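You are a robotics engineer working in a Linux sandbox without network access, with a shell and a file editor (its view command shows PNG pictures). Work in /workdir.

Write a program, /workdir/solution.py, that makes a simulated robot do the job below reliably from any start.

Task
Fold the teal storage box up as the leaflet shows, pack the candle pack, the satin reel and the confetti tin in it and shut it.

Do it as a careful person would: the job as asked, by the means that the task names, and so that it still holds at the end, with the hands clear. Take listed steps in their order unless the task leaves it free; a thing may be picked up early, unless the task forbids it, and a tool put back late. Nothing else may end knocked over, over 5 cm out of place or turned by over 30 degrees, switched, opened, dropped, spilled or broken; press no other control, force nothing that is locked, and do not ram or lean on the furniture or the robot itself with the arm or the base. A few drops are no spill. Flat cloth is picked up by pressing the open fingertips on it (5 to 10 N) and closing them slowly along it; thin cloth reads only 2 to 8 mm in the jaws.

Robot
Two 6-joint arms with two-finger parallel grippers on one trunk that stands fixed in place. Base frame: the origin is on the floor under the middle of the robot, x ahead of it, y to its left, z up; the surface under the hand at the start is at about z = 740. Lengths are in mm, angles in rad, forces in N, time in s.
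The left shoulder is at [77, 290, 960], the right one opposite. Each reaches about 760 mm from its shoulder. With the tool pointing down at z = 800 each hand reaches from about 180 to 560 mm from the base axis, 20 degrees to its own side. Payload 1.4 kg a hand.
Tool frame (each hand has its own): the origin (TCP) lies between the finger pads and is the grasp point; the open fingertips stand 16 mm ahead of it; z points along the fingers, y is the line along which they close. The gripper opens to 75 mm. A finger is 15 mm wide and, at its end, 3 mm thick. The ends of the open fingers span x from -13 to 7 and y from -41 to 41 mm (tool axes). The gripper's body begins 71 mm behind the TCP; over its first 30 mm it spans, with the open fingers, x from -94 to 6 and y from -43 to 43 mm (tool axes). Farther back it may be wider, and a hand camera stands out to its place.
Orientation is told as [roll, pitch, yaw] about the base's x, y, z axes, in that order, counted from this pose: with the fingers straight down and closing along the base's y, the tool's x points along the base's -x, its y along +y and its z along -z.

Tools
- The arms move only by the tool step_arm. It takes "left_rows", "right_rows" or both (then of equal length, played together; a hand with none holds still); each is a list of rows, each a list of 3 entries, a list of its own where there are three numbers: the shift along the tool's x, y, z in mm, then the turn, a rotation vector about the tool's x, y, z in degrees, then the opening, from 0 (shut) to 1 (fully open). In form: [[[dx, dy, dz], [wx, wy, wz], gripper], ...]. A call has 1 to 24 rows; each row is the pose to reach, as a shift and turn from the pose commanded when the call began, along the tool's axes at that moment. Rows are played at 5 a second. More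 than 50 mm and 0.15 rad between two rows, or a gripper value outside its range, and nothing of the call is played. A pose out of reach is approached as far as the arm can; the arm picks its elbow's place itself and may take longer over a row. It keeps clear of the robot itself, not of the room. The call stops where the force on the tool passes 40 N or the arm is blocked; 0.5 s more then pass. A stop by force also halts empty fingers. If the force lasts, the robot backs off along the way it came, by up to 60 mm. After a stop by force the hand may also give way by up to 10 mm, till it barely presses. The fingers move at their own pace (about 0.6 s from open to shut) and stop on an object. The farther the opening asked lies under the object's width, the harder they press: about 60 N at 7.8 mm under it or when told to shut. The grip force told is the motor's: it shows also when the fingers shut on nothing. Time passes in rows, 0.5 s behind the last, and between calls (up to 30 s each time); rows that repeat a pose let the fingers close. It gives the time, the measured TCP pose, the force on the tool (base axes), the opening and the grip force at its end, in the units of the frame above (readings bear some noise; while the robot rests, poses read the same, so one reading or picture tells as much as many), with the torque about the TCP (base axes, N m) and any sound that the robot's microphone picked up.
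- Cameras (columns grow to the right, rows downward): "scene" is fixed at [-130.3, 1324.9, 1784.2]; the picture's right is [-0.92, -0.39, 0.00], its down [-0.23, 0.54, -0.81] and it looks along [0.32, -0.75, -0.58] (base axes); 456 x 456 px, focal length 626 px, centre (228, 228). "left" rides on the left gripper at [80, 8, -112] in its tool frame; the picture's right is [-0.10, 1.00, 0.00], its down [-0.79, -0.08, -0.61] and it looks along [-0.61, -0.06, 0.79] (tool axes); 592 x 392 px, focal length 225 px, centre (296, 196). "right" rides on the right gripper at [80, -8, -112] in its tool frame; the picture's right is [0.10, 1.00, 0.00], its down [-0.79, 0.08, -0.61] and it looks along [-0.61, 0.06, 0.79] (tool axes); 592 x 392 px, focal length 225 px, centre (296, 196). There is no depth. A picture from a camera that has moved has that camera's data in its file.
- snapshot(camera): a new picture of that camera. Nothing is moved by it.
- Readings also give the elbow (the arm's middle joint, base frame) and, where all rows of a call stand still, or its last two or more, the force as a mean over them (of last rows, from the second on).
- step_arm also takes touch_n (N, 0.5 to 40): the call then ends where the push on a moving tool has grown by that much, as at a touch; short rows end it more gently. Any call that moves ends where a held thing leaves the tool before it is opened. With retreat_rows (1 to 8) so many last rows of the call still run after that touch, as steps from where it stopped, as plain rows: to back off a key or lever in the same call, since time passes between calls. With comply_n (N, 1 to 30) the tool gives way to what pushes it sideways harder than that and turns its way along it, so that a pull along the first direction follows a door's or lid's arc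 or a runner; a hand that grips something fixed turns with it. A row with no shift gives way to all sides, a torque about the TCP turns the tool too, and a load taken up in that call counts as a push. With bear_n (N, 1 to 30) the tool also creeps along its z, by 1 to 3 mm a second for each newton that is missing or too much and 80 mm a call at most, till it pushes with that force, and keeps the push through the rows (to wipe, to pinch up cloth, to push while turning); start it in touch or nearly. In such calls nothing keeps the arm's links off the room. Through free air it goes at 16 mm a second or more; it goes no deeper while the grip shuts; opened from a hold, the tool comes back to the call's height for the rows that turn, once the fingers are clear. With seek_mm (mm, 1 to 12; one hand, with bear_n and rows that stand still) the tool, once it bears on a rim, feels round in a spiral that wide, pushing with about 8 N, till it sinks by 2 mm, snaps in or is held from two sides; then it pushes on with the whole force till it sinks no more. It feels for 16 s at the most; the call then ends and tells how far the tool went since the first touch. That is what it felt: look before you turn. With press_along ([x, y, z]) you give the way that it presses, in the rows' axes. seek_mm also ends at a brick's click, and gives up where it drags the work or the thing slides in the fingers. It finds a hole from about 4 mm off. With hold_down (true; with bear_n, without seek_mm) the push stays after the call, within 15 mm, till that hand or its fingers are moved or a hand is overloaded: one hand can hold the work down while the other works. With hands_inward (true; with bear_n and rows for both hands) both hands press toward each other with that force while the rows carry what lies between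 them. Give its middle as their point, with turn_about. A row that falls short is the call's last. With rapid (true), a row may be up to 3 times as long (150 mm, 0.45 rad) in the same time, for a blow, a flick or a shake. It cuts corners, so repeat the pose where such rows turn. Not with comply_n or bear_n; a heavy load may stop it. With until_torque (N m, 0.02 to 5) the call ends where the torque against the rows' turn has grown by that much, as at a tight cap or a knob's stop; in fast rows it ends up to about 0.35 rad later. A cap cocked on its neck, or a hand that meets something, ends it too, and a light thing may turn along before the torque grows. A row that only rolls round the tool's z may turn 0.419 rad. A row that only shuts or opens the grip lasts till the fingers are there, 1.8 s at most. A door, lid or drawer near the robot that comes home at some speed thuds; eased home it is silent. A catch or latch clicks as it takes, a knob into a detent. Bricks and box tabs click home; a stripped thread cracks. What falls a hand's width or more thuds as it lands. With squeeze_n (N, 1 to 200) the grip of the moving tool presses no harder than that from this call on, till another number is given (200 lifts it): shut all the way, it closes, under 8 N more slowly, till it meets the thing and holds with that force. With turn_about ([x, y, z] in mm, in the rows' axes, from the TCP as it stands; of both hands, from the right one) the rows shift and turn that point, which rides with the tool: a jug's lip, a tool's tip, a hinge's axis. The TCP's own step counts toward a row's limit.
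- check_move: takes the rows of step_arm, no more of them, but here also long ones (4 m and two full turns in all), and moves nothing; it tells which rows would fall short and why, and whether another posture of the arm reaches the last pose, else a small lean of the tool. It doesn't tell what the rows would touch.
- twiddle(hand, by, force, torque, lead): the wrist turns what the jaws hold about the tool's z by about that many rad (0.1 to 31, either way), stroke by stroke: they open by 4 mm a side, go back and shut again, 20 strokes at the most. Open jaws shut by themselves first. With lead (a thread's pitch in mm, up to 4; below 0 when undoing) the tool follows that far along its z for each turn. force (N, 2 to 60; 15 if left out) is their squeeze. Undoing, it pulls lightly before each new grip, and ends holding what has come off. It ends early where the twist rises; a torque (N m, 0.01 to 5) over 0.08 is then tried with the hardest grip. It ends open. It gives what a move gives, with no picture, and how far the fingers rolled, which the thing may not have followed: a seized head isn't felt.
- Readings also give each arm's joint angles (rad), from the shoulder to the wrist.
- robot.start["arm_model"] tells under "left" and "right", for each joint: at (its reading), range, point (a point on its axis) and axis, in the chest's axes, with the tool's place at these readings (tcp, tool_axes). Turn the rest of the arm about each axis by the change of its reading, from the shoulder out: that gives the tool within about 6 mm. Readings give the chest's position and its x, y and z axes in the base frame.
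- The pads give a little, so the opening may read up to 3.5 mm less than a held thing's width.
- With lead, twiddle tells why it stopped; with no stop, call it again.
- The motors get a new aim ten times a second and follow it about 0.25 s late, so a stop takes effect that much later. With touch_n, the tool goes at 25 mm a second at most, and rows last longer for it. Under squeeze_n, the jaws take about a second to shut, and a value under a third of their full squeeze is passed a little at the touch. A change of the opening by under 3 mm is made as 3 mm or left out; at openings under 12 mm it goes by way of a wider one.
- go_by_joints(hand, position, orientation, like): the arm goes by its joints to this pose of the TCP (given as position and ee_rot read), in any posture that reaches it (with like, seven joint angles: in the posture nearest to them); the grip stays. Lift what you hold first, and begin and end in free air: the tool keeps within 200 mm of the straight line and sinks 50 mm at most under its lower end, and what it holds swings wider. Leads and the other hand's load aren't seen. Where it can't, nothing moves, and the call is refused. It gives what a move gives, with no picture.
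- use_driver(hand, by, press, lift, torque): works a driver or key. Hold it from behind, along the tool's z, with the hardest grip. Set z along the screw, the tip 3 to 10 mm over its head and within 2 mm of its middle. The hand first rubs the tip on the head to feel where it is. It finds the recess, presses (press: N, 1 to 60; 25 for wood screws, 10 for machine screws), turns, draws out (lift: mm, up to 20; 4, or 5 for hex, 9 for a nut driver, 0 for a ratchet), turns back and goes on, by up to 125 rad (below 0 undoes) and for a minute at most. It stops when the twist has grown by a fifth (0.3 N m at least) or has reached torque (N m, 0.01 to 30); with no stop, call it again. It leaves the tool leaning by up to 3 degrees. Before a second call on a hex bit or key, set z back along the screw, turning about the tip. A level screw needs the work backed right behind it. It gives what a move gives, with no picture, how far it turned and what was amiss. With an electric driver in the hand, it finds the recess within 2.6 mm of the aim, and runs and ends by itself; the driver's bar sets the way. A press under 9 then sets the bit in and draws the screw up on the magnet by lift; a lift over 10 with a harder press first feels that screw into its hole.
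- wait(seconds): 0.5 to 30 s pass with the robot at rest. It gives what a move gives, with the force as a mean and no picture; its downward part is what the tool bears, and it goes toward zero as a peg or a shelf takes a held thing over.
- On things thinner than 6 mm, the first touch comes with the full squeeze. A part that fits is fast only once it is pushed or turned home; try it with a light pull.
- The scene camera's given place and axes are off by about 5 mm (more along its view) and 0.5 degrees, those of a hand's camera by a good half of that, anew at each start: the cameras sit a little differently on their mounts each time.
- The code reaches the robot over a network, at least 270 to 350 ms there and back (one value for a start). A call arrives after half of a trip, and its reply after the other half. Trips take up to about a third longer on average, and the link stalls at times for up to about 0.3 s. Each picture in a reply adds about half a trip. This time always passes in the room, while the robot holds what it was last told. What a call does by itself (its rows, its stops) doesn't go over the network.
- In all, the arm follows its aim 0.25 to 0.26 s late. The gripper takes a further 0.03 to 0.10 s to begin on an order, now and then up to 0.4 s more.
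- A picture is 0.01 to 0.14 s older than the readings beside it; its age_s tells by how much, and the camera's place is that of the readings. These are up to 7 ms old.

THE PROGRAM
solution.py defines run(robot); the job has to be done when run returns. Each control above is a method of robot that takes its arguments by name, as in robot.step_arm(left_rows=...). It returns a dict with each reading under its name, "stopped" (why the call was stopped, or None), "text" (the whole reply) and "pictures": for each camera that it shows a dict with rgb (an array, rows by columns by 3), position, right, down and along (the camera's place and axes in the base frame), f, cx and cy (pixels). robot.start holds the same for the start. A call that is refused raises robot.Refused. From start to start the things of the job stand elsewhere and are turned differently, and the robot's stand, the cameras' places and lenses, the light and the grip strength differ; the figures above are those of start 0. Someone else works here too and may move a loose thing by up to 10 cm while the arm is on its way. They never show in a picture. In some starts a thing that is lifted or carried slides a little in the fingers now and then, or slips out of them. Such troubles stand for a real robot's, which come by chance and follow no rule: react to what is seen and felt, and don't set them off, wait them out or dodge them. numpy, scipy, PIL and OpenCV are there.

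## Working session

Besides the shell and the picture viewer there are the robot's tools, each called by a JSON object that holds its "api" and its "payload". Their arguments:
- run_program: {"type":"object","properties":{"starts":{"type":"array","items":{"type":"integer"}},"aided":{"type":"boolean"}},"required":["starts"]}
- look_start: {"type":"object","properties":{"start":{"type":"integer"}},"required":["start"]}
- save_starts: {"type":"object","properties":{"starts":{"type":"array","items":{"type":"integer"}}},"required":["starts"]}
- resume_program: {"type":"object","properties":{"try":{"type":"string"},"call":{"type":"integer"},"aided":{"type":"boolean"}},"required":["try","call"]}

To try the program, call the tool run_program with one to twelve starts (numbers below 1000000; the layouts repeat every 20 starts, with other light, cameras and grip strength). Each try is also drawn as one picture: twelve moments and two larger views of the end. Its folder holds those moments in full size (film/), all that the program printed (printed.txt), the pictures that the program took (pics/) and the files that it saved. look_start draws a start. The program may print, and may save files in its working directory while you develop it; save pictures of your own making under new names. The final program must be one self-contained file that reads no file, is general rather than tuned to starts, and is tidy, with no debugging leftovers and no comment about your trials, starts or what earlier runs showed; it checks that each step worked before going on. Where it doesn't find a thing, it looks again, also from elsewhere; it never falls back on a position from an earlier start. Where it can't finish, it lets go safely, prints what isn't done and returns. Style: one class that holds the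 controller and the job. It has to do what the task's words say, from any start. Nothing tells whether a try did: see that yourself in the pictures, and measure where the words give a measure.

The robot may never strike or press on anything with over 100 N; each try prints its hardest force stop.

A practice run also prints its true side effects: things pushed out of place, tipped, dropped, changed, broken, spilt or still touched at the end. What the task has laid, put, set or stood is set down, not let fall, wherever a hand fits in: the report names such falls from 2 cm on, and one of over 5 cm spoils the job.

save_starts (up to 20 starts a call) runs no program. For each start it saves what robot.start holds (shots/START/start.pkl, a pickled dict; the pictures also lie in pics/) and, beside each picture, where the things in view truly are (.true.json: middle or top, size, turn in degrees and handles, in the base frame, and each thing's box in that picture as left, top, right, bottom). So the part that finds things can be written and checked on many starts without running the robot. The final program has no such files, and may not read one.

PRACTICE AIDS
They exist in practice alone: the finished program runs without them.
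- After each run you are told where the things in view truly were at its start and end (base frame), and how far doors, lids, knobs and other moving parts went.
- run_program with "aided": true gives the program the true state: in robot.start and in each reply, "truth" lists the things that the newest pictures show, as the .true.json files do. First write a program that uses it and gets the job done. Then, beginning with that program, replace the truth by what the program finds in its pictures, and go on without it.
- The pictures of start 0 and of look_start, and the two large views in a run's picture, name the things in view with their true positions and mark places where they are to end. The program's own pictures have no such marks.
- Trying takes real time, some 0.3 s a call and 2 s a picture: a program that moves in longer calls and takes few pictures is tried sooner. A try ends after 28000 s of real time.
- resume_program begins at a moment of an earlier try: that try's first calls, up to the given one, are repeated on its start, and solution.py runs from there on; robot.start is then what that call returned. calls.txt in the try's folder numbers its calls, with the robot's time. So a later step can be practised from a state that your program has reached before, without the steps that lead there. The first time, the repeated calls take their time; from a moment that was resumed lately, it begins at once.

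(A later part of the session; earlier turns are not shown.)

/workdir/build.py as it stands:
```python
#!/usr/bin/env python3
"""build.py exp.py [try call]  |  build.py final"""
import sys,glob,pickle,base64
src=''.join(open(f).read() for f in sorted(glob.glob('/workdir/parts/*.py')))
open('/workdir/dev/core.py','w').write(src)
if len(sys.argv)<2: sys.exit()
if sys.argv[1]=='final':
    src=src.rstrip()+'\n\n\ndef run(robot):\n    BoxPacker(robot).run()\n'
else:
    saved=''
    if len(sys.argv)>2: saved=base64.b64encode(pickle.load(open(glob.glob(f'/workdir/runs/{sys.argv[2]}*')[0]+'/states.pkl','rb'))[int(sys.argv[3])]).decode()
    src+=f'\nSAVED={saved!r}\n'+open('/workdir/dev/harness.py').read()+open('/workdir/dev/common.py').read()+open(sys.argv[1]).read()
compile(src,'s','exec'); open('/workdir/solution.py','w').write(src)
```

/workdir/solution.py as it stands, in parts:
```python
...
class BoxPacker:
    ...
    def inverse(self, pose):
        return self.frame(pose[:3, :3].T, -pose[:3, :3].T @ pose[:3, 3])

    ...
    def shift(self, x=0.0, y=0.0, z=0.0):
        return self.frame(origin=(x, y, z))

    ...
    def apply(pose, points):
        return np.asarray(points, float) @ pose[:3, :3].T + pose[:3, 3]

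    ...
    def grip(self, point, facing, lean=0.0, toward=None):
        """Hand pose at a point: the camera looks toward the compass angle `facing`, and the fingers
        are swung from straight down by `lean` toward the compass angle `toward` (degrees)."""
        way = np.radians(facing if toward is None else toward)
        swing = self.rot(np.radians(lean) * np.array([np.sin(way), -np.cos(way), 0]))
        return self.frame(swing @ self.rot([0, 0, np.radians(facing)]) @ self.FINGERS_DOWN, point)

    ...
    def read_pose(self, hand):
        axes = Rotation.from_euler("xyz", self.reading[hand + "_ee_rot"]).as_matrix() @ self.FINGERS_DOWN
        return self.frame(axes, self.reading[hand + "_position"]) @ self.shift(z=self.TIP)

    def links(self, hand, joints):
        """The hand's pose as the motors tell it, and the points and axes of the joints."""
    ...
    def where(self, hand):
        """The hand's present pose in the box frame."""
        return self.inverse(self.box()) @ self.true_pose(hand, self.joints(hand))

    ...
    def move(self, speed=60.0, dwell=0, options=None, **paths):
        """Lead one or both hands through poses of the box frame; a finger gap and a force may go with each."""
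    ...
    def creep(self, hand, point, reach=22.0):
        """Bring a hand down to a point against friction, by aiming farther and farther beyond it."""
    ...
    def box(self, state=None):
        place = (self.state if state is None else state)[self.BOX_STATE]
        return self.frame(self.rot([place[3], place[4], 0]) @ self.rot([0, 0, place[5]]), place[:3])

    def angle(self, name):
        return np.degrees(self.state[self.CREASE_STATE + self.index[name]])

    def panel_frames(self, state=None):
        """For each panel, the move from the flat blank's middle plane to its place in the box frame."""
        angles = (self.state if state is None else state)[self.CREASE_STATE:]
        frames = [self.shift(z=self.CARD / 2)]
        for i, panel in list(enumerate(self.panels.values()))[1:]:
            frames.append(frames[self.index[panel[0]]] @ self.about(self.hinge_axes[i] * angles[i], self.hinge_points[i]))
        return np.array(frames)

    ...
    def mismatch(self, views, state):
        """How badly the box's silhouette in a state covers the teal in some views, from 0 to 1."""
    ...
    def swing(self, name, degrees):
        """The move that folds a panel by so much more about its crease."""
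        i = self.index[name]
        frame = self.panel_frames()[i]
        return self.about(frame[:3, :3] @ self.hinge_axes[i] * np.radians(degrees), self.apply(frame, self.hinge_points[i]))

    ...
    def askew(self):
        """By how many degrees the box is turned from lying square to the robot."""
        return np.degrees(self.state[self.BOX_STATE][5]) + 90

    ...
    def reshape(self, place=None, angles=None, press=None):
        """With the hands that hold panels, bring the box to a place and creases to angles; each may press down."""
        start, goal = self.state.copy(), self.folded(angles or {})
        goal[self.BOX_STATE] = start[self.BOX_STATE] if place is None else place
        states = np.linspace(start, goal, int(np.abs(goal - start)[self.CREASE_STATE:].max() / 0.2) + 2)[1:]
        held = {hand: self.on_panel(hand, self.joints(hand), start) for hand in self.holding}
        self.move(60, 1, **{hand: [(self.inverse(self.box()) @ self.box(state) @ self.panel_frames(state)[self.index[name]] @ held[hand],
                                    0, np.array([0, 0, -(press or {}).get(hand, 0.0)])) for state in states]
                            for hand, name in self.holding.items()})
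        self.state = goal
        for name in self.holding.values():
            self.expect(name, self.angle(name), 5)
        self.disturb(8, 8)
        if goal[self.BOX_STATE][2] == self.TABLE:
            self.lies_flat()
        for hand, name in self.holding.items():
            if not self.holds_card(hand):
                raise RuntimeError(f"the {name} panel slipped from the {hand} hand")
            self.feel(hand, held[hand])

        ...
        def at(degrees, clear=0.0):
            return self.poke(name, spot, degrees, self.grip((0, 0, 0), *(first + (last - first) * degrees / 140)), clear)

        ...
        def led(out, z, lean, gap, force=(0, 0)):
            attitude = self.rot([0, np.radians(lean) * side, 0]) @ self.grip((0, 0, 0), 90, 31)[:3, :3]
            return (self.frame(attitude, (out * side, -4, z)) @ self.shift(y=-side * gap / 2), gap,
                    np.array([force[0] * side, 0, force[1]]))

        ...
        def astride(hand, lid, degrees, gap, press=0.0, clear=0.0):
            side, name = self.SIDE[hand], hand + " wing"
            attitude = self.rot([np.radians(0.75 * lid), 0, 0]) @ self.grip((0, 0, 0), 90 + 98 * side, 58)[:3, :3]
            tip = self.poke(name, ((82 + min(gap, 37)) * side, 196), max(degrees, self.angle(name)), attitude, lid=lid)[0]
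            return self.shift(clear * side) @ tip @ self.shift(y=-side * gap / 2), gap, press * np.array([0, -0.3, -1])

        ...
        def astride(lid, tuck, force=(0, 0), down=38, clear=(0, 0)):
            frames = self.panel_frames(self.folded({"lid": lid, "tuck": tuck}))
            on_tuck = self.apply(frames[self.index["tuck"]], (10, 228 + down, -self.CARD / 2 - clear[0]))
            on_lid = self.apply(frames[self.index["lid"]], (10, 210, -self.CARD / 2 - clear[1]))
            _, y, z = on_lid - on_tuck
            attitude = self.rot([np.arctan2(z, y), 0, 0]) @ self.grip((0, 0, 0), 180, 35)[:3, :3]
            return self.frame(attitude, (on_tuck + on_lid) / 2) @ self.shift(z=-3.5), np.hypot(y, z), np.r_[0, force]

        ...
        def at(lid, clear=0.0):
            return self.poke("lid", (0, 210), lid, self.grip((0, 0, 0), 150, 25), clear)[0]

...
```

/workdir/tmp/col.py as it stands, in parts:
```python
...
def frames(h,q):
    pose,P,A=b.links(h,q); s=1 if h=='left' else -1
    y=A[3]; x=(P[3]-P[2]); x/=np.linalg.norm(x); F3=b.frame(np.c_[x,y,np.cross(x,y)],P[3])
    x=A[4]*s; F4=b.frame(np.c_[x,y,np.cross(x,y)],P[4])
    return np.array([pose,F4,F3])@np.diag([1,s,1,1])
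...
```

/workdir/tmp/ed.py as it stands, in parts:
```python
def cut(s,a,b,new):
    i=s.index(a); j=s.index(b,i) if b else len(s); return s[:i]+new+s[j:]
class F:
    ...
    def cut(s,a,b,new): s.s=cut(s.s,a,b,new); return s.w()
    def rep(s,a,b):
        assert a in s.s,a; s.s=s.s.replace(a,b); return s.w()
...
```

```bash
cd /workdir && echo "" >> parts/20_arm.py && awk 'length>125 {print FILENAME": "FNR": "$0}' parts/*.py; cat tmp/ed.py
```

```text
parts/20_arm.py: 143:                     tracks[hand].append((joints, start_gap + part * (gap - start_gap), start_force + part * (force - start_force)))
parts/20_arm.py: 159:             self.commanded[hand] = self.read_pose(hand) @ self.inverse(self.links(hand, self.aim[hand])[0]) @ self.commanded[hand]
parts/30_blank.py: 96:             behind = np.flatnonzero(shown & (local[:, 2] * local_eye[2] < 0) & (self.rim_owner != i) & (self.rim_beyond != i))
parts/40_see.py: 27:         solids.append([(x, y, z) for x in (-94, 6.5 + margin) for y in (-45 - margin, 45 + margin) for z in (-76 + margin, -100)])
parts/40_see.py: 82:         valid = (purity[:, :-8] > 0.22) & (hidden[:, :-8] + hidden[:, 8:] == 0) & (drop > 0.35) & (np.abs(offsets) <= windows)
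parts/40_see.py: 87:         return offsets[best] + 0.25 * np.clip((before - after) / (before - 2 * at + after + 1e-6), -1, 1), merit[rows, best] > 0
parts/40_see.py: 124:                 weights = 1 / (1 + ((offsets - jac @ change) / (spread * windows)) ** 2) ** 2 / (sigmas ** 2 + (windows / 5) ** 2)
parts/40_see.py: 157:         self.cov[self.BOX_STATE, self.BOX_STATE] += np.diag(np.square([slide, slide, lift, lift / 80, lift / 80, slide / 120]))
parts/40_see.py: 190:                 state = min(trials, key=lambda trial: self.mismatch(views, trial) + 0.01 * abs(trial[i] - self.state[i]) / span)
parts/45_lens.py: 50:         for left, right in ((((340, 240, 900), -50, 10), ((370, -20, 900), 60, 15)), (((330, 200, 850), 0, 0), ((340, 0, 840), 20, 25)),
parts/50_hold.py: 96:         self.move(60, 1, **{hand: [(self.inverse(self.box()) @ self.box(state) @ self.panel_frames(state)[self.index[name]] @ held[hand],
parts/70_sides.py: 51:             self.creep("right", self.apply(self.swing("back", self.UPRIGHT - self.angle("back")), self.where("right")[:3, 3]))
parts/70_sides.py: 66:         ear, drawn = (self.swing("back", degrees - 90) @ self.grip((91, 30, 27), 90, 46) for degrees in (self.angle("back"), 86))
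parts/70_sides.py: 121:         rising = ((150, 80, 69), (106, 80, 69), (68, 90, 69)) if curled else ((180, 70, 0), (150, 97, 30), (112, 108, 69), (76, 102, 69))
parts/70_sides.py: 127:         self.move(50, **{hand: [led(49, 86, 48, 70, (-2, -0.5)), led(43, 64, 32, 62, (-1.5, -1.5)), led(48, 44, 16, 50, (0, -2.5)),
parts/80_goods.py: 45:                 return np.r_[self.apply(self.inverse(self.box()), (x, y, self.FLOOR))[:2], np.degrees(yaw) + 90 - self.askew()]
parts/80_goods.py: 129:             self.move(100, right=[self.shift(z=90 - pose[2, 3]) @ pose, self.shift(z=80) @ source, self.shift(z=10) @ source])
parts/85_lid.py: 40:         """On each side, push the wing in with one finger and tip the lid with the other until the wings are inside the walls."""
parts/85_lid.py: 79:         fence, (pose, gap, _) = self.grip((0, 61, 42), 40, 40, -15), astride(self.angle("lid"), self.angle("tuck"), clear=(0, 25))
parts/85_lid.py: 106:         self.move(30, 20, right=[at(start), (at(max(start, 80)), 0, np.array([0, 0, -3.0])), (at(91), 0, np.array([0, 0, -5.0]))])
def cut(s,a,b,new):
    i=s.index(a); j=s.index(b,i) if b else len(s); return s[:i]+new+s[j:]
class F:
    def __init__(s,n):
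        import glob; s.p=glob.glob(f'/workdir/parts/{n}*')[0]; s.s=open(s.p).read()
    def cut(s,a,b,new): s.s=cut(s.s,a,b,new); return s.w()
    def rep(s,a,b):
        assert a in s.s,a; s.s=s.s.replace(a,b); return s.w()
    def w(s): open(s.p,'w').write(s.s); return s
```

```bash
cd /workdir && cp solution.py tmp/before.py && cd tmp && cat > wrap.py <<'E'
from ed import F
F('20').rep("tracks[hand].append((joints, start_gap + part * (gap - start_gap), start_force + part * (force - start_force)))",
"tracks[hand].append((joints, start_gap + part * (gap - start_gap),\n                                         start_force + part * (force - start_force)))")
F('20').rep("self.commanded[hand] = self.read_pose(hand) @ self.inverse(self.links(hand, self.aim[hand])[0]) @ self.commanded[hand]",
"offset = self.read_pose(hand) @ self.inverse(self.links(hand, self.aim[hand])[0])\n            self.commanded[hand] = offset @ self.commanded[hand]")
F('30').rep("behind = np.flatnonzero(shown & (local[:, 2] * local_eye[2] < 0) & (self.rim_owner != i) & (self.rim_beyond != i))",
"foreign = (self.rim_owner != i) & (self.rim_beyond != i)\n            behind = np.flatnonzero(shown & foreign & (local[:, 2] * local_eye[2] < 0))")
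F('40').rep("for y in (-45 - margin, 45 + margin) for z in (-76 + margin, -100)])","for y in (-45 - margin, 45 + margin)\n                       for z in (-76 + margin, -100)])")
F('40').rep("valid = (purity[:, :-8] > 0.22) & (hidden[:, :-8] + hidden[:, 8:] == 0) & (drop > 0.35) & (np.abs(offsets) <= windows)",
"valid = (purity[:, :-8] > 0.22) & (drop > 0.35) & (np.abs(offsets) <= windows)\n        valid &= hidden[:, :-8] + hidden[:, 8:] == 0")
F('40').rep("return offsets[best] + 0.25 * np.clip((before - after) / (before - 2 * at + after + 1e-6), -1, 1), merit[rows, best] > 0",
"peak = 0.25 * np.clip((before - after) / (before - 2 * at + after + 1e-6), -1, 1)\n        return offsets[best] + peak, merit[rows, best] > 0")
F('40').rep("weights = 1 / (1 + ((offsets - jac @ change) / (spread * windows)) ** 2) ** 2 / (sigmas ** 2 + (windows / 5) ** 2)",
"weights = 1 / (1 + ((offsets - jac @ change) / (spread * windows)) ** 2) ** 2\n                weights /= sigmas ** 2 + (windows / 5) ** 2")
F('40').rep("self.cov[self.BOX_STATE, self.BOX_STATE] += np.diag(np.square([slide, slide, lift, lift / 80, lift / 80, slide / 120]))",
"spread = [slide, slide, lift, lift / 80, lift / 80, slide / 120]\n        self.cov[self.BOX_STATE, self.BOX_STATE] += np.diag(np.square(spread))")
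F('40').rep("state = min(trials, key=lambda trial: self.mismatch(views, trial) + 0.01 * abs(trial[i] - self.state[i]) / span)",
"costs = [self.mismatch(views, trial) + 0.01 * abs(trial[i] - self.state[i]) / span for trial in trials]\n                state = trials[np.argmin(costs)]")
F('45').rep("((370, -20, 900), 60, 15)), (((330, 200, 850), 0, 0)","((370, -20, 900), 60, 15)),\n                            (((330, 200, 850), 0, 0)")
F('50').cut("        self.move(60, 1, **{hand: [(self.inverse(self.box()) @ self.box(state)","        self.state = goal\n",
"""        stages = [self.inverse(self.box()) @ self.box(state) @ self.panel_frames(state) for state in states]
        forces = {hand: np.array([0, 0, -(press or {}).get(hand, 0.0)]) for hand in self.holding}
        self.move(60, 1, **{hand: [(frames[self.index[name]] @ held[hand], 0, forces[hand]) for frames in stages]
                            for hand, name in self.holding.items()})
""")
F('70').rep("""self.creep("right", self.apply(self.swing("back", self.UPRIGHT - self.angle("back")), self.where("right")[:3, 3]))""",
"""righting = self.swing("back", self.UPRIGHT - self.angle("back"))\n            self.creep("right", self.apply(righting, self.where("right")[:3, 3]))""")
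F('70').rep("""self.grip((91, 30, 27), 90, 46) for degrees in (self.angle("back"), 86))""","""self.grip((91, 30, 27), 90, 46)\n                      for degrees in (self.angle("back"), 86))""")
F('70').rep("rising = ((150, 80, 69), (106, 80, 69), (68, 90, 69)) if curled else ((180, 70, 0), (150, 97, 30), (112, 108, 69), (76, 102, 69))",
"rising = (((150, 80, 69), (106, 80, 69), (68, 90, 69)) if curled else\n                  ((180, 70, 0), (150, 97, 30), (112, 108, 69), (76, 102, 69)))")
F('70').rep("""led(43, 64, 32, 62, (-1.5, -1.5)), led(48, 44, 16, 50, (0, -2.5)),
                                led(58, 26, 2, 39, (0, -2.5)), led(68, 16, 0, 29, (0, -1.5))]})""","""led(43, 64, 32, 62, (-1.5, -1.5)),
                                led(48, 44, 16, 50, (0, -2.5)), led(58, 26, 2, 39, (0, -2.5)),
                                led(68, 16, 0, 29, (0, -1.5))]})""")
F('80').rep("return np.r_[self.apply(self.inverse(self.box()), (x, y, self.FLOOR))[:2], np.degrees(yaw) + 90 - self.askew()]",
"point = self.apply(self.inverse(self.box()), (x, y, self.FLOOR))\n                return np.r_[point[:2], np.degrees(yaw) + 90 - self.askew()]")
F('80').rep("self.move(100, right=[self.shift(z=90 - pose[2, 3]) @ pose, self.shift(z=80) @ source, self.shift(z=10) @ source])",
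"self.move(100, right=[self.shift(z=90 - pose[2, 3]) @ pose, *(self.shift(z=z) @ source for z in (80, 10))])")
F('85').rep('"""On each side, push the wing in with one finger and tip the lid with the other until the wings are inside the walls."""',
'"""On each side, push the wing in with one finger and tip the lid with the other until the walls hold the wings."""')
F('85').rep("""fence, (pose, gap, _) = self.grip((0, 61, 42), 40, 40, -15), astride(self.angle("lid"), self.angle("tuck"), clear=(0, 25))""",
"""fence = self.grip((0, 61, 42), 40, 40, -15)\n        pose, gap, _ = astride(self.angle("lid"), self.angle("tuck"), clear=(0, 25))""")
F('85').rep("(at(max(start, 80)), 0, np.array([0, 0, -3.0])), (at(91)","(at(max(start, 80)), 0, np.array([0, 0, -3.0])),\n                                 (at(91)")
E
python3 wrap.py && cd .. && ./build.py final && diff tmp/before.py solution.py | grep '^>' ; awk 'length>125' solution.py | wc -l; grep -n -i -E "start [0-9]|trial|debug|truth|open\(|pickle|imwrite|save" solution.py
```

```text
>                     tracks[hand].append((joints, start_gap + part * (gap - start_gap),
>                                          start_force + part * (force - start_force)))
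>             offset = self.read_pose(hand) @ self.inverse(self.links(hand, self.aim[hand])[0])
>             self.commanded[hand] = offset @ self.commanded[hand]
> 
>             foreign = (self.rim_owner != i) & (self.rim_beyond != i)
>             behind = np.flatnonzero(shown & foreign & (local[:, 2] * local_eye[2] < 0))
>         solids.append([(x, y, z) for x in (-94, 6.5 + margin) for y in (-45 - margin, 45 + margin)
>                        for z in (-76 + margin, -100)])
>         valid = (purity[:, :-8] > 0.22) & (drop > 0.35) & (np.abs(offsets) <= windows)
>         valid &= hidden[:, :-8] + hidden[:, 8:] == 0
>         peak = 0.25 * np.clip((before - after) / (before - 2 * at + after + 1e-6), -1, 1)
>         return offsets[best] + peak, merit[rows, best] > 0
>                 weights = 1 / (1 + ((offsets - jac @ change) / (spread * windows)) ** 2) ** 2
>                 weights /= sigmas ** 2 + (windows / 5) ** 2
>         spread = [slide, slide, lift, lift / 80, lift / 80, slide / 120]
>         self.cov[self.BOX_STATE, self.BOX_STATE] += np.diag(np.square(spread))
>                 costs = [self.mismatch(views, trial) + 0.01 * abs(trial[i] - self.state[i]) / span for trial in trials]
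>                 state = trials[np.argmin(costs)]
>         for left, right in ((((340, 240, 900), -50, 10), ((370, -20, 900), 60, 15)),
>                             (((330, 200, 850), 0, 0), ((340, 0, 840), 20, 25)),
>         stages = [self.inverse(self.box()) @ self.box(state) @ self.panel_frames(state) for state in states]
>         forces = {hand: np.array([0, 0, -(press or {}).get(hand, 0.0)]) for hand in self.holding}
>         self.move(60, 1, **{hand: [(frames[self.index[name]] @ held[hand], 0, forces[hand]) for frames in stages]
>             righting = self.swing("back", self.UPRIGHT - self.angle("back"))
>             self.creep("right", self.apply(righting, self.where("right")[:3, 3]))
>         ear, drawn = (self.swing("back", degrees - 90) @ self.grip((91, 30, 27), 90, 46)
>                       for degrees in (self.angle("back"), 86))
>         rising = (((150, 80, 69), (106, 80, 69), (68, 90, 69)) if curled else
>                   ((180, 70, 0), (150, 97, 30), (112, 108, 69), (76, 102, 69)))
>         self.move(50, **{hand: [led(49, 86, 48, 70, (-2, -0.5)), led(43, 64, 32, 62, (-1.5, -1.5)),
>                                 led(48, 44, 16, 50, (0, -2.5)), led(58, 26, 2, 39, (0, -2.5)),
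>                                 led(68, 16, 0, 29, (0, -1.5))]})
>                 point = self.apply(self.inverse(self.box()), (x, y, self.FLOOR))
>                 return np.r_[point[:2], np.degrees(yaw) + 90 - self.askew()]
>             self.move(100, right=[self.shift(z=90 - pose[2, 3]) @ pose, *(self.shift(z=z) @ source for z in (80, 10))])
>         """On each side, push the wing in with one finger and tip the lid with the other until the walls hold the wings."""
>         fence = self.grip((0, 61, 42), 40, 40, -15)
>         pose, gap, _ = astride(self.angle("lid"), self.angle("tuck"), clear=(0, 25))
>         self.move(30, 20, right=[at(start), (at(max(start, 80)), 0, np.array([0, 0, -3.0])),
>                                  (at(91), 0, np.array([0, 0, -5.0]))])
0
597:                trials = state + np.outer((0, 1, -1, 2, -2, 3, -3, 4, -4), np.eye(len(state))[i]) * span * zoom / 4
598:                costs = [self.mismatch(views, trial) + 0.01 * abs(trial[i] - self.state[i]) / span for trial in trials]
599:                state = trials[np.argmin(costs)]
```

```bash
cd /workdir && sed -i 's/\btrials\b/guesses/g; s/\btrial\b/guess/g' parts/40_see.py && ./build.py final && sed -n 590,601p solution.py && cp solution.py final_105.py && md5sum solution.py
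```

```text
    def search(self, views, state, place=True, creases=()):
        """Vary the box's place on the table and some creases, one at a time, for the best silhouette."""
        spans = {self.CREASE_STATE + self.index[name]: 1.2 for name in creases}
        if place:
            spans.update(zip(self.BOX_STATE.start + np.array([0, 1, 5]), (100, 100, 0.4)))
        for zoom in (1, 0.6, 0.4, 0.25, 0.15, 0.08):
            for i, span in spans.items():
                guesses = state + np.outer((0, 1, -1, 2, -2, 3, -3, 4, -4), np.eye(len(state))[i]) * span * zoom / 4
                costs = [self.mismatch(views, guess) + 0.01 * abs(guess[i] - self.state[i]) / span for guess in guesses]
                state = guesses[np.argmin(costs)]
        return state

d693eafc9c046e84a489693f3465e864  solution.py
```

{"api": "run_program", "payload": {"starts": [38,39,40,41,42,43,44,45,46,47]}}

```text
start 38: the program ran to its end; ended at 597 s after 322 calls; force stops 0; side effects: none; picture: runs/105_start38/film.png
truly, at the start (base frame, mm): teal storage box middle [392.0, 162.0, 741.0], turned -82.0 degrees; candle pack middle [533.0, -152.0, 753.0], turned -63.0 degrees; teal storage box inside top [396.0, 162.0, 743.0], turned -82.0 degrees; satin reel middle [446.0, -191.0, 754.0], turned -76.0 degrees; confetti tin middle [373.0, -224.0, 754.0], turned -56.0 degrees; teal storage box front wall middle [306.0, 150.0, 741.0], turned to 0.0 degrees (shut 90.0, open 0.0); teal storage box right front ear middle [322.0, 36.0, 741.0], turned to -0.0 degrees (shut 90.0, open 0.0); teal storage box left front ear middle [292.0, 264.0, 741.0], turned to -0.0 degrees (shut 90.0, open 0.0); teal storage box right outer wall middle [409.0, 39.0,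 741.0], turned to -0.0 degrees (shut 90.0, open 0.0); parts tray middle [460.0, -185.0, 745.0], turned -66.0 degrees; teal storage box right wall top middle [413.0, 5.0, 741.0], turned to 0.0 degrees (shut 90.0, open 0.0); teal storage box right inner wall middle [418.0, -28.0, 741.0], turned to 0.0 degrees (shut 90.0, open 0.0); teal storage box left outer wall middle [376.0, 284.0, 741.0], turned to -0.0 degrees (shut 90.0, open 0.0); teal storage box back wall middle [478.0, 173.0, 741.0], turned to -0.0 degrees (shut 90.0, open 0.0); teal storage box right back ear middle [492.0, 59.0, 741.0], turned to 0.0 degrees (shut 90.0, open 0.0); teal storage box left wall top middle [371.0, 318.0, 741.0], turned to 0.0 degrees (shut 90.0, open 0.0)
truly, at the end (base frame, mm): parts tray middle [460.0, -185.0, 745.0], turned -66.0 degrees; teal storage box left wall top middle [402.0, 140.0, 803.0], turned to 79.7 degrees (shut 90.0, open 0.0); teal storage box left outer wall middle [401.0, 143.0, 772.0], turned to 89.6 degrees (shut 90.0, open 0.0); teal storage box left inner wall middle [402.0, 136.0, 774.0], turned to 99.5 degrees (shut 90.0, open 0.0); teal storage box right wall top middle [408.0, -40.0, 803.0], turned to 79.9 degrees (shut 90.0, open 0.0); teal storage box right outer wall middle [408.0, -43.0, 772.0], turned to 89.6 degrees (shut 90.0, open 0.0); teal storage box right inner wall middle [408.0, -36.0, 774.0], turned to 99.3 degrees (shut 90.0, open 0.0); teal storage box lid middle [405.0, 50.0, 800.0], turned to 91.2 degrees (shut 90.0, open 0.0); teal storage box front wall middle [348.0, 48.0, 772.0], turned to 89.2 degrees (shut 90.0, open 0.0); dusting rag middle [779.0, -235.0, 752.0], its own corners [[701.0, -207.0, 745.0], [701.0, -272.0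, 741.0], [839.0, -344.0, 741.0], [894.0, -219.0, 742.0]], 32% lying open; window rag middle [747.0, 475.0, 755.0], its own corners [[767.0, 506.0, 742.0], [808.0, 405.0, 775.0], [713.0, 375.0, 774.0], [669.0, 549.0, 744.0]], 37% lying open
truly, parts that move: teal storage box front wall turns from 90 (shut) to 0 (open) degrees: 0 at the start, 0 to 121.1 on the way, 89.2 at the end; teal storage box right front ear turns from 90 (shut) to 0 (open) degrees: -0 at the start, -0 to 158.3 on the way, 89.5 at the end; teal storage box left front ear turns from 90 (shut) to 0 (open) degrees: -0 at the start, -0.3 to 160.1 on the way, 89.5 at the end; teal storage box right outer wall turns from 90 (shut) to 0 (open) degrees: -0 at the start, -0.4 to 90.5 on the way, 89.6 at the end; teal storage box right wall top turns from 90 (shut) to 0 (open) degrees: 0 at the start, -0.1 to 98.9 on the way, 79.9 at the end; teal storage box right inner wall turns from 90 (shut) to 0 (open) degrees: 0 at the start, 0 to 110.7 on the way, 99.3 at the end; teal storage box left outer wall turns from 90 (shut) to 0 (open) degrees: -0 at the start, -0 to 90.5 on the way, 89.6 at the end; teal storage box back wall turns from 90 (shut) to 0 (open) degrees: -0 at the start, -0 to 91.3 on the way, 91.2 at the end
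The box is folded, packed and shut.

start 39: the program ran to its end; ended at 601 s after 330 calls; force stops 0; side effects: none; picture: runs/105_start39/film.png
truly, at the start (base frame, mm): teal storage box middle [409.0, 139.0, 741.0], turned -101.0 degrees; candle pack middle [527.0, -174.0, 753.0], turned -89.0 degrees; teal storage box inside top [413.0, 138.0, 743.0], turned -101.0 degrees; satin reel middle [432.0, -172.0, 754.0], turned -102.0 degrees; confetti tin middle [353.0, -170.0, 754.0], turned -82.0 degrees; teal storage box front wall middle [324.0, 155.0, 741.0], turned to 0.0 degrees (shut 90.0, open 0.0); teal storage box left front ear middle [346.0, 268.0, 741.0], turned to -0.0 degrees (shut 90.0, open 0.0); parts tray middle [447.0, -172.0, 745.0], turned -92.0 degrees; teal storage box left outer wall middle [432.0, 261.0, 741.0], turned to -0.0 degrees (shut 90.0, open 0.0); teal storage box left wall top middle [438.0, 294.0, 741.0], turned to 0.0 degrees (shut 90.0, open 0.0); teal storage box back wall middle [495.0, 123.0, 741.0], turned to -0.0 degrees (shut 90.0, open 0.0); teal storage box right front ear middle [303.0, 42.0, 741.0], turned to -0.0 degrees (shut 90.0, open 0.0); teal storage box right inner wall middle [373.0, -49.0, 741.0], turned to 0.0 degrees (shut 90.0, open 0.0); teal storage box right outer wall middle [386.0, 17.0, 741.0], turned to -0.0 degrees (shut 90.0, open 0.0); teal storage box left back ear middle [515.0, 236.0, 741.0], turned to 0.0 degrees (shut 90.0, open 0.0); teal storage box left inner wall middle [445.0, 327.0, 741.0], turned to 0.0 degrees (shut 90.0, open 0.0)
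truly, at the end (base frame, mm): parts tray middle [447.0, -172.0, 745.0], turned -92.0 degrees; teal storage box left wall top middle [404.0, 138.0, 803.0], turned to 79.8 degrees (shut 90.0, open 0.0); teal storage box left outer wall middle [404.0, 141.0, 772.0], turned to 89.6 degrees (shut 90.0, open 0.0); teal storage box left inner wall middle [404.0, 134.0, 774.0], turned to 99.4 degrees (shut 90.0, open 0.0); teal storage box right wall top middle [407.0, -42.0, 803.0], turned to 80.4 degrees (shut 90.0, open 0.0); teal storage box right outer wall middle [408.0, -46.0, 772.0], turned to 89.6 degrees (shut 90.0, open 0.0); teal storage box right inner wall middle [407.0, -39.0, 774.0], turned to 98.9 degrees (shut 90.0, open 0.0); teal storage box lid middle [406.0, 48.0, 800.0], turned to 91.2 degrees (shut 90.0, open 0.0); teal storage box front wall middle [349.0, 47.0, 772.0], turned to 89.2 degrees (shut 90.0, open 0.0); dusting rag middle [779.0, -235.0, 752.0], its own corners [[701.0, -207.0, 745.0], [701.0, -272.0, 741.0], [839.0, -344.0, 741.0], [894.0, -219.0, 742.0]], 32% lying open; window rag middle [747.0, 475.0, 755.0], its own corners [[767.0, 506.0, 742.0], [808.0, 405.0, 775.0], [713.0, 375.0, 774.0], [669.0, 549.0, 744.0]], 37% lying open
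truly, parts that move: teal storage box front wall turns from 90 (shut) to 0 (open) degrees: 0 at the start, 0 to 123.9 on the way, 89.2 at the end; teal storage box left front ear turns from 90 (shut) to 0 (open) degrees: -0 at the start, -0.3 to 158.3 on the way, 89.5 at the end; teal storage box left outer wall turns from 90 (shut) to 0 (open) degrees: -0 at the start, -0.8 to 90.5 on the way, 89.6 at the end; teal storage box left wall top turns from 90 (shut) to 0 (open) degrees: 0 at the start, -0.1 to 98.1 on the way, 79.8 at the end; teal storage box back wall turns from 90 (shut) to 0 (open) degrees: -0 at the start, -0.1 to 91.3 on the way, 91.2 at the end; teal storage box right front ear turns from 90 (shut) to 0 (open) degrees: -0 at the start, -0 to 158.3 on the way, 89.5 at the end; teal storage box right inner wall turns from 90 (shut) to 0 (open) degrees: 0 at the start, -0.1 to 108.9 on the way, 98.9 at the end; teal storage box right outer wall turns from 90 (shut) to 0 (open) degrees: -0 at the start, -0.1 to 90.4 on the way, 89.6 at the end
The box is folded, packed and shut.

start 40: the program ran to its end; ended at 632 s after 340 calls; force stops 0; side effects: none; picture: runs/105_start40/film.png
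truly, at the start (base frame, mm): teal storage box middle [388.0, 138.0, 741.0], turned -102.0 degrees; candle pack middle [543.0, -151.0, 753.0], turned -80.0 degrees; teal storage box inside top [392.0, 137.0, 743.0], turned -102.0 degrees; satin reel middle [448.0, -162.0, 754.0], turned -93.0 degrees; confetti tin middle [369.0, -171.0, 754.0], turned -73.0 degrees; teal storage box front wall middle [303.0, 156.0, 741.0], turned to 0.0 degrees (shut 90.0, open 0.0); teal storage box right front ear middle [280.0, 44.0, 741.0], turned to -0.0 degrees (shut 90.0, open 0.0); teal storage box right outer wall middle [361.0, 17.0, 741.0], turned to -0.0 degrees (shut 90.0, open 0.0); teal storage box right wall top middle [354.0, -16.0, 741.0], turned to 0.0 degrees (shut 90.0, open 0.0); teal storage box left front ear middle [329.0, 268.0, 741.0], turned to -0.0 degrees (shut 90.0, open 0.0); teal storage box back wall middle [473.0, 119.0, 741.0], turned to -0.0 degrees (shut 90.0, open 0.0); teal storage box right inner wall middle [347.0, -49.0, 741.0], turned to 0.0 degrees (shut 90.0, open 0.0); teal storage box left outer wall middle [414.0, 259.0, 741.0], turned to -0.0 degrees (shut 90.0, open 0.0); teal storage box right back ear middle [447.0, 7.0, 741.0], turned to 0.0 degrees (shut 90.0, open 0.0); teal storage box left wall top middle [421.0, 292.0, 741.0], turned to 0.0 degrees (shut 90.0, open 0.0); teal storage box left back ear middle [496.0, 232.0, 741.0], turned to 0.0 degrees (shut 90.0, open 0.0)
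truly, at the end (base frame, mm): teal storage box left wall top middle [396.0, 135.0, 803.0], turned to 80.1 degrees (shut 90.0, open 0.0); parts tray middle [463.0, -160.0, 745.0], turned -83.0 degrees; teal storage box left outer wall middle [396.0, 138.0, 772.0], turned to 89.6 degrees (shut 90.0, open 0.0); teal storage box left inner wall middle [396.0, 131.0, 774.0], turned to 99.2 degrees (shut 90.0, open 0.0); teal storage box right wall top middle [400.0, -46.0, 803.0], turned to 80.0 degrees (shut 90.0, open 0.0); teal storage box right outer wall middle [400.0, -49.0, 772.0], turned to 89.6 degrees (shut 90.0, open 0.0); teal storage box right inner wall middle [400.0, -42.0, 774.0], turned to 99.2 degrees (shut 90.0, open 0.0); teal storage box right lid wing middle [401.0, -38.0, 778.0], turned to 89.0 degrees (shut 90.0, open 0.0); teal storage box lid middle [399.0, 44.0, 800.0], turned to 91.2 degrees (shut 90.0, open 0.0); teal storage box front wall middle [341.0, 43.0, 772.0], turned to 89.2 degrees (shut 90.0, open 0.0); teal storage box back wall middle [454.0, 46.0, 772.0], turned to 91.2 degrees (shut 90.0, open 0.0); dusting rag middle [779.0, -235.0, 752.0], its own corners [[701.0, -207.0, 745.0], [701.0, -271.0, 741.0], [839.0, -343.0, 741.0], [894.0, -218.0, 742.0]], 32% lying open
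truly, parts that move: teal storage box front wall turns from 90 (shut) to 0 (open) degrees: 0 at the start, 0 to 123.8 on the way, 89.2 at the end; teal storage box right front ear turns from 90 (shut) to 0 (open) degrees: -0 at the start, -0 to 156 on the way, 89.5 at the end; teal storage box right outer wall turns from 90 (shut) to 0 (open) degrees: -0 at the start, -0.3 to 90.5 on the way, 89.6 at the end; teal storage box right wall top turns from 90 (shut) to 0 (open) degrees: 0 at the start, -0.1 to 98.9 on the way, 80 at the end; teal storage box left front ear turns from 90 (shut) to 0 (open) degrees: -0 at the start, -0.4 to 164 on the way, 89.5 at the end; teal storage box back wall turns from 90 (shut) to 0 (open) degrees: -0 at the start, -0 to 91.3 on the way, 91.2 at the end; teal storage box right inner wall turns from 90 (shut) to 0 (open) degrees: 0 at the start, 0 to 108.3 on the way, 99.2 at the end; teal storage box left outer wall turns from 90 (shut) to 0 (open) degrees: -0 at the start, -0 to 90.6 on the way, 89.6 at the end
The box is folded, packed and shut.

start 41: the program ran to its end; ended at 613 s after 338 calls; force stops 0; side effects: none; picture: runs/105_start41/film.png
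truly, at the start (base frame, mm): teal storage box middle [397.0, 155.0, 741.0], turned -90.0 degrees; candle pack middle [538.0, -166.0, 753.0], turned -87.0 degrees; teal storage box inside top [401.0, 155.0, 743.0], turned -90.0 degrees; satin reel middle [443.0, -166.0, 754.0], turned -100.0 degrees; confetti tin middle [363.0, -166.0, 754.0], turned -80.0 degrees; teal storage box front wall middle [311.0, 156.0, 741.0], turned to 0.0 degrees (shut 90.0, open 0.0); teal storage box left front ear middle [312.0, 271.0, 741.0], turned to -0.0 degrees (shut 90.0, open 0.0); teal storage box left outer wall middle [398.0, 279.0, 741.0], turned to -0.0 degrees (shut 90.0, open 0.0); teal storage box back wall middle [484.0, 155.0, 741.0], turned to -0.0 degrees (shut 90.0, open 0.0); teal storage box left wall top middle [398.0, 313.0, 741.0], turned to 0.0 degrees (shut 90.0, open 0.0); teal storage box right front ear middle [311.0, 41.0, 741.0], turned to -0.0 degrees (shut 90.0, open 0.0); teal storage box left back ear middle [484.0, 270.0, 741.0], turned to 0.0 degrees (shut 90.0, open 0.0); teal storage box right outer wall middle [397.0, 31.0, 741.0], turned to -0.0 degrees (shut 90.0, open 0.0); teal storage box left inner wall middle [398.0, 347.0, 741.0], turned to 0.0 degrees (shut 90.0, open 0.0); teal storage box right wall top middle [397.0, -2.0, 741.0], turned to 0.0 degrees (shut 90.0, open 0.0); teal storage box right back ear middle [482.0, 40.0, 741.0], turned to 0.0 degrees (shut 90.0, open 0.0)
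truly, at the end (base frame, mm): teal storage box left wall top middle [403.0, 138.0, 803.0], turned to 80.1 degrees (shut 90.0, open 0.0); parts tray middle [458.0, -166.0, 745.0], turned -90.0 degrees; teal storage box left outer wall middle [403.0, 141.0, 772.0], turned to 89.6 degrees (shut 90.0, open 0.0); teal storage box left inner wall middle [403.0, 134.0, 774.0], turned to 99.2 degrees (shut 90.0, open 0.0); teal storage box right wall top middle [405.0, -43.0, 803.0], turned to 80.2 degrees (shut 90.0, open 0.0); teal storage box right outer wall middle [405.0, -46.0, 772.0], turned to 89.6 degrees (shut 90.0, open 0.0); teal storage box right inner wall middle [405.0, -39.0, 774.0], turned to 99.1 degrees (shut 90.0, open 0.0); teal storage box lid middle [405.0, 47.0, 800.0], turned to 91.3 degrees (shut 90.0, open 0.0); teal storage box front wall middle [347.0, 47.0, 772.0], turned to 89.2 degrees (shut 90.0, open 0.0); dusting rag middle [779.0, -235.0, 752.0], its own corners [[701.0, -207.0, 745.0], [701.0, -271.0, 741.0], [839.0, -343.0, 741.0], [894.0, -218.0, 742.0]], 32% lying open; window rag middle [747.0, 475.0, 755.0], its own corners [[767.0, 506.0, 742.0], [808.0, 405.0, 775.0], [713.0, 376.0, 774.0], [669.0, 550.0, 744.0]], 37% lying open
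truly, parts that move: teal storage box front wall turns from 90 (shut) to 0 (open) degrees: 0 at the start, 0 to 123.6 on the way, 89.2 at the end; teal storage box left front ear turns from 90 (shut) to 0 (open) degrees: -0 at the start, -0.5 to 160.5 on the way, 89.5 at the end; teal storage box left outer wall turns from 90 (shut) to 0 (open) degrees: -0 at the start, -0 to 90.5 on the way, 89.6 at the end; teal storage box back wall turns from 90 (shut) to 0 (open) degrees: -0 at the start, -0.1 to 91.2 on the way, 91.2 at the end; teal storage box left wall top turns from 90 (shut) to 0 (open) degrees: 0 at the start, -0.1 to 88.9 on the way, 80.1 at the end; teal storage box right front ear turns from 90 (shut) to 0 (open) degrees: -0 at the start, -0 to 158.9 on the way, 89.5 at the end; teal storage box left back ear turns from 90 (shut) to 0 (open) degrees: 0 at the start, -0.7 to 160.1 on the way, 89.5 at the end; teal storage box right outer wall turns from 90 (shut) to 0 (open) degrees: -0 at the start, -2.8 to 90.4 on the way, 89.6 at the end
The box is folded, packed and shut.

start 42: the program ran to its end; ended at 727 s after 392 calls; force stops 0; side effects: none; picture: runs/105_start42/film.png
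truly, at the start (base frame, mm): teal storage box middle [401.0, 170.0, 741.0], turned -90.0 degrees; candle pack middle [532.0, -176.0, 753.0], turned -81.0 degrees; teal storage box inside top [405.0, 170.0, 743.0], turned -90.0 degrees; satin reel middle [438.0, -186.0, 754.0], turned -94.0 degrees; confetti tin middle [358.0, -194.0, 754.0], turned -74.0 degrees; teal storage box front wall middle [314.0, 170.0, 741.0], turned to 0.0 degrees (shut 90.0, open 0.0); teal storage box right front ear middle [316.0, 55.0, 741.0], turned to -0.0 degrees (shut 90.0, open 0.0); teal storage box right outer wall middle [402.0, 46.0, 741.0], turned to -0.0 degrees (shut 90.0, open 0.0); teal storage box right wall top middle [402.0, 13.0, 741.0], turned to 0.0 degrees (shut 90.0, open 0.0); teal storage box left front ear middle [315.0, 285.0, 741.0], turned to -0.0 degrees (shut 90.0, open 0.0); teal storage box right inner wall middle [402.0, -21.0, 741.0], turned to 0.0 degrees (shut 90.0, open 0.0); teal storage box back wall middle [488.0, 171.0, 741.0], turned to -0.0 degrees (shut 90.0, open 0.0); teal storage box right back ear middle [487.0, 56.0, 741.0], turned to 0.0 degrees (shut 90.0, open 0.0); teal storage box left outer wall middle [400.0, 294.0, 741.0], turned to -0.0 degrees (shut 90.0, open 0.0); teal storage box left wall top middle [400.0, 328.0, 741.0], turned to 0.0 degrees (shut 90.0, open 0.0); teal storage box left back ear middle [486.0, 286.0, 741.0], turned to 0.0 degrees (shut 90.0, open 0.0)
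truly, at the end (base frame, mm): parts tray middle [453.0, -185.0, 745.0], turned -84.0 degrees; teal storage box left wall top middle [353.0, 126.0, 803.0], turned to 79.9 degrees (shut 90.0, open 0.0); teal storage box left outer wall middle [353.0, 129.0, 772.0], turned to 89.6 degrees (shut 90.0, open 0.0); teal storage box left inner wall middle [353.0, 122.0, 774.0], turned to 99.3 degrees (shut 90.0, open 0.0); teal storage box right wall top middle [354.0, -55.0, 803.0], turned to 81.1 degrees (shut 90.0, open 0.0); teal storage box right outer wall middle [354.0, -58.0, 772.0], turned to 89.6 degrees (shut 90.0, open 0.0); teal storage box right inner wall middle [354.0, -51.0, 774.0], turned to 98.1 degrees (shut 90.0, open 0.0); teal storage box lid middle [354.0, 35.0, 800.0], turned to 91.2 degrees (shut 90.0, open 0.0); teal storage box front wall middle [296.0, 35.0, 772.0], turned to 89.2 degrees (shut 90.0, open 0.0); dusting rag middle [779.0, -235.0, 752.0], its own corners [[701.0, -207.0, 745.0], [701.0, -272.0, 741.0], [839.0, -344.0, 741.0], [894.0, -219.0, 742.0]], 32% lying open
truly, parts that move: teal storage box front wall turns from 90 (shut) to 0 (open) degrees: 0 at the start, 0 to 123 on the way, 89.2 at the end; teal storage box right front ear turns from 90 (shut) to 0 (open) degrees: -0 at the start, -0 to 158 on the way, 89.5 at the end; teal storage box right outer wall turns from 90 (shut) to 0 (open) degrees: -0 at the start, -0.3 to 90.5 on the way, 89.6 at the end; teal storage box right wall top turns from 90 (shut) to 0 (open) degrees: 0 at the start, -0.1 to 98.7 on the way, 81.1 at the end; teal storage box left front ear turns from 90 (shut) to 0 (open) degrees: -0 at the start, -0.4 to 163.4 on the way, 89.5 at the end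; teal storage box right inner wall turns from 90 (shut) to 0 (open) degrees: 0 at the start, -0.1 to 110.9 on the way, 98.1 at the end; teal storage box back wall turns from 90 (shut) to 0 (open) degrees: -0 at the start, -0 to 91.3 on the way, 91.2 at the end; teal storage box right back ear turns from 90 (shut) to 0 (open) degrees: 0 at the start, -4.2 to 153.8 on the way, 89.5 at the end
Trying to put the wings in: the box has shifted
The box is folded, packed and shut.

start 43: the program ran to its end; ended at 628 s after 339 calls; force stops 0; side effects: none; picture: runs/105_start43/film.png
truly, at the start (base frame, mm): teal storage box middle [381.0, 170.0, 741.0], turned -90.0 degrees; candle pack middle [518.0, -145.0, 753.0], turned -75.0 degrees; teal storage box inside top [385.0, 170.0, 743.0], turned -90.0 degrees; satin reel middle [425.0, -164.0, 754.0], turned -88.0 degrees; confetti tin middle [347.0, -181.0, 754.0], turned -68.0 degrees; teal storage box front wall middle [294.0, 170.0, 741.0], turned to 0.0 degrees (shut 90.0, open 0.0); parts tray middle [440.0, -161.0, 745.0], turned -78.0 degrees; teal storage box right inner wall middle [381.0, -21.0, 741.0], turned to 0.0 degrees (shut 90.0, open 0.0); teal storage box right front ear middle [296.0, 55.0, 741.0], turned to -0.0 degrees (shut 90.0, open 0.0); teal storage box right wall top middle [381.0, 12.0, 741.0], turned to 0.0 degrees (shut 90.0, open 0.0); teal storage box right outer wall middle [381.0, 46.0, 741.0], turned to -0.0 degrees (shut 90.0, open 0.0); teal storage box left front ear middle [295.0, 285.0, 741.0], turned to -0.0 degrees (shut 90.0, open 0.0); teal storage box left outer wall middle [381.0, 294.0, 741.0], turned to -0.0 degrees (shut 90.0, open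 0.0); teal storage box back wall middle [468.0, 170.0, 741.0], turned to -0.0 degrees (shut 90.0, open 0.0); teal storage box right back ear middle [467.0, 55.0, 741.0], turned to 0.0 degrees (shut 90.0, open 0.0); teal storage box left wall top middle [381.0, 328.0, 741.0], turned to 0.0 degrees (shut 90.0, open 0.0)
truly, at the end (base frame, mm): parts tray middle [440.0, -161.0, 745.0], turned -78.0 degrees; teal storage box left wall top middle [397.0, 138.0, 803.0], turned to 79.1 degrees (shut 90.0, open 0.0); teal storage box left outer wall middle [396.0, 142.0, 772.0], turned to 89.6 degrees (shut 90.0, open 0.0); teal storage box left inner wall middle [397.0, 135.0, 774.0], turned to 100.1 degrees (shut 90.0, open 0.0); teal storage box right wall top middle [399.0, -42.0, 803.0], turned to 79.7 degrees (shut 90.0, open 0.0); teal storage box right outer wall middle [399.0, -45.0, 772.0], turned to 89.6 degrees (shut 90.0, open 0.0); teal storage box right inner wall middle [399.0, -38.0, 774.0], turned to 99.5 degrees (shut 90.0, open 0.0); teal storage box lid middle [398.0, 48.0, 800.0], turned to 91.2 degrees (shut 90.0, open 0.0); teal storage box front wall middle [341.0, 47.0, 772.0], turned to 89.2 degrees (shut 90.0, open 0.0); dusting rag middle [779.0, -235.0, 752.0], its own corners [[701.0, -207.0, 745.0], [701.0, -272.0, 741.0], [839.0, -344.0, 741.0], [894.0, -219.0, 742.0]], 32% lying open
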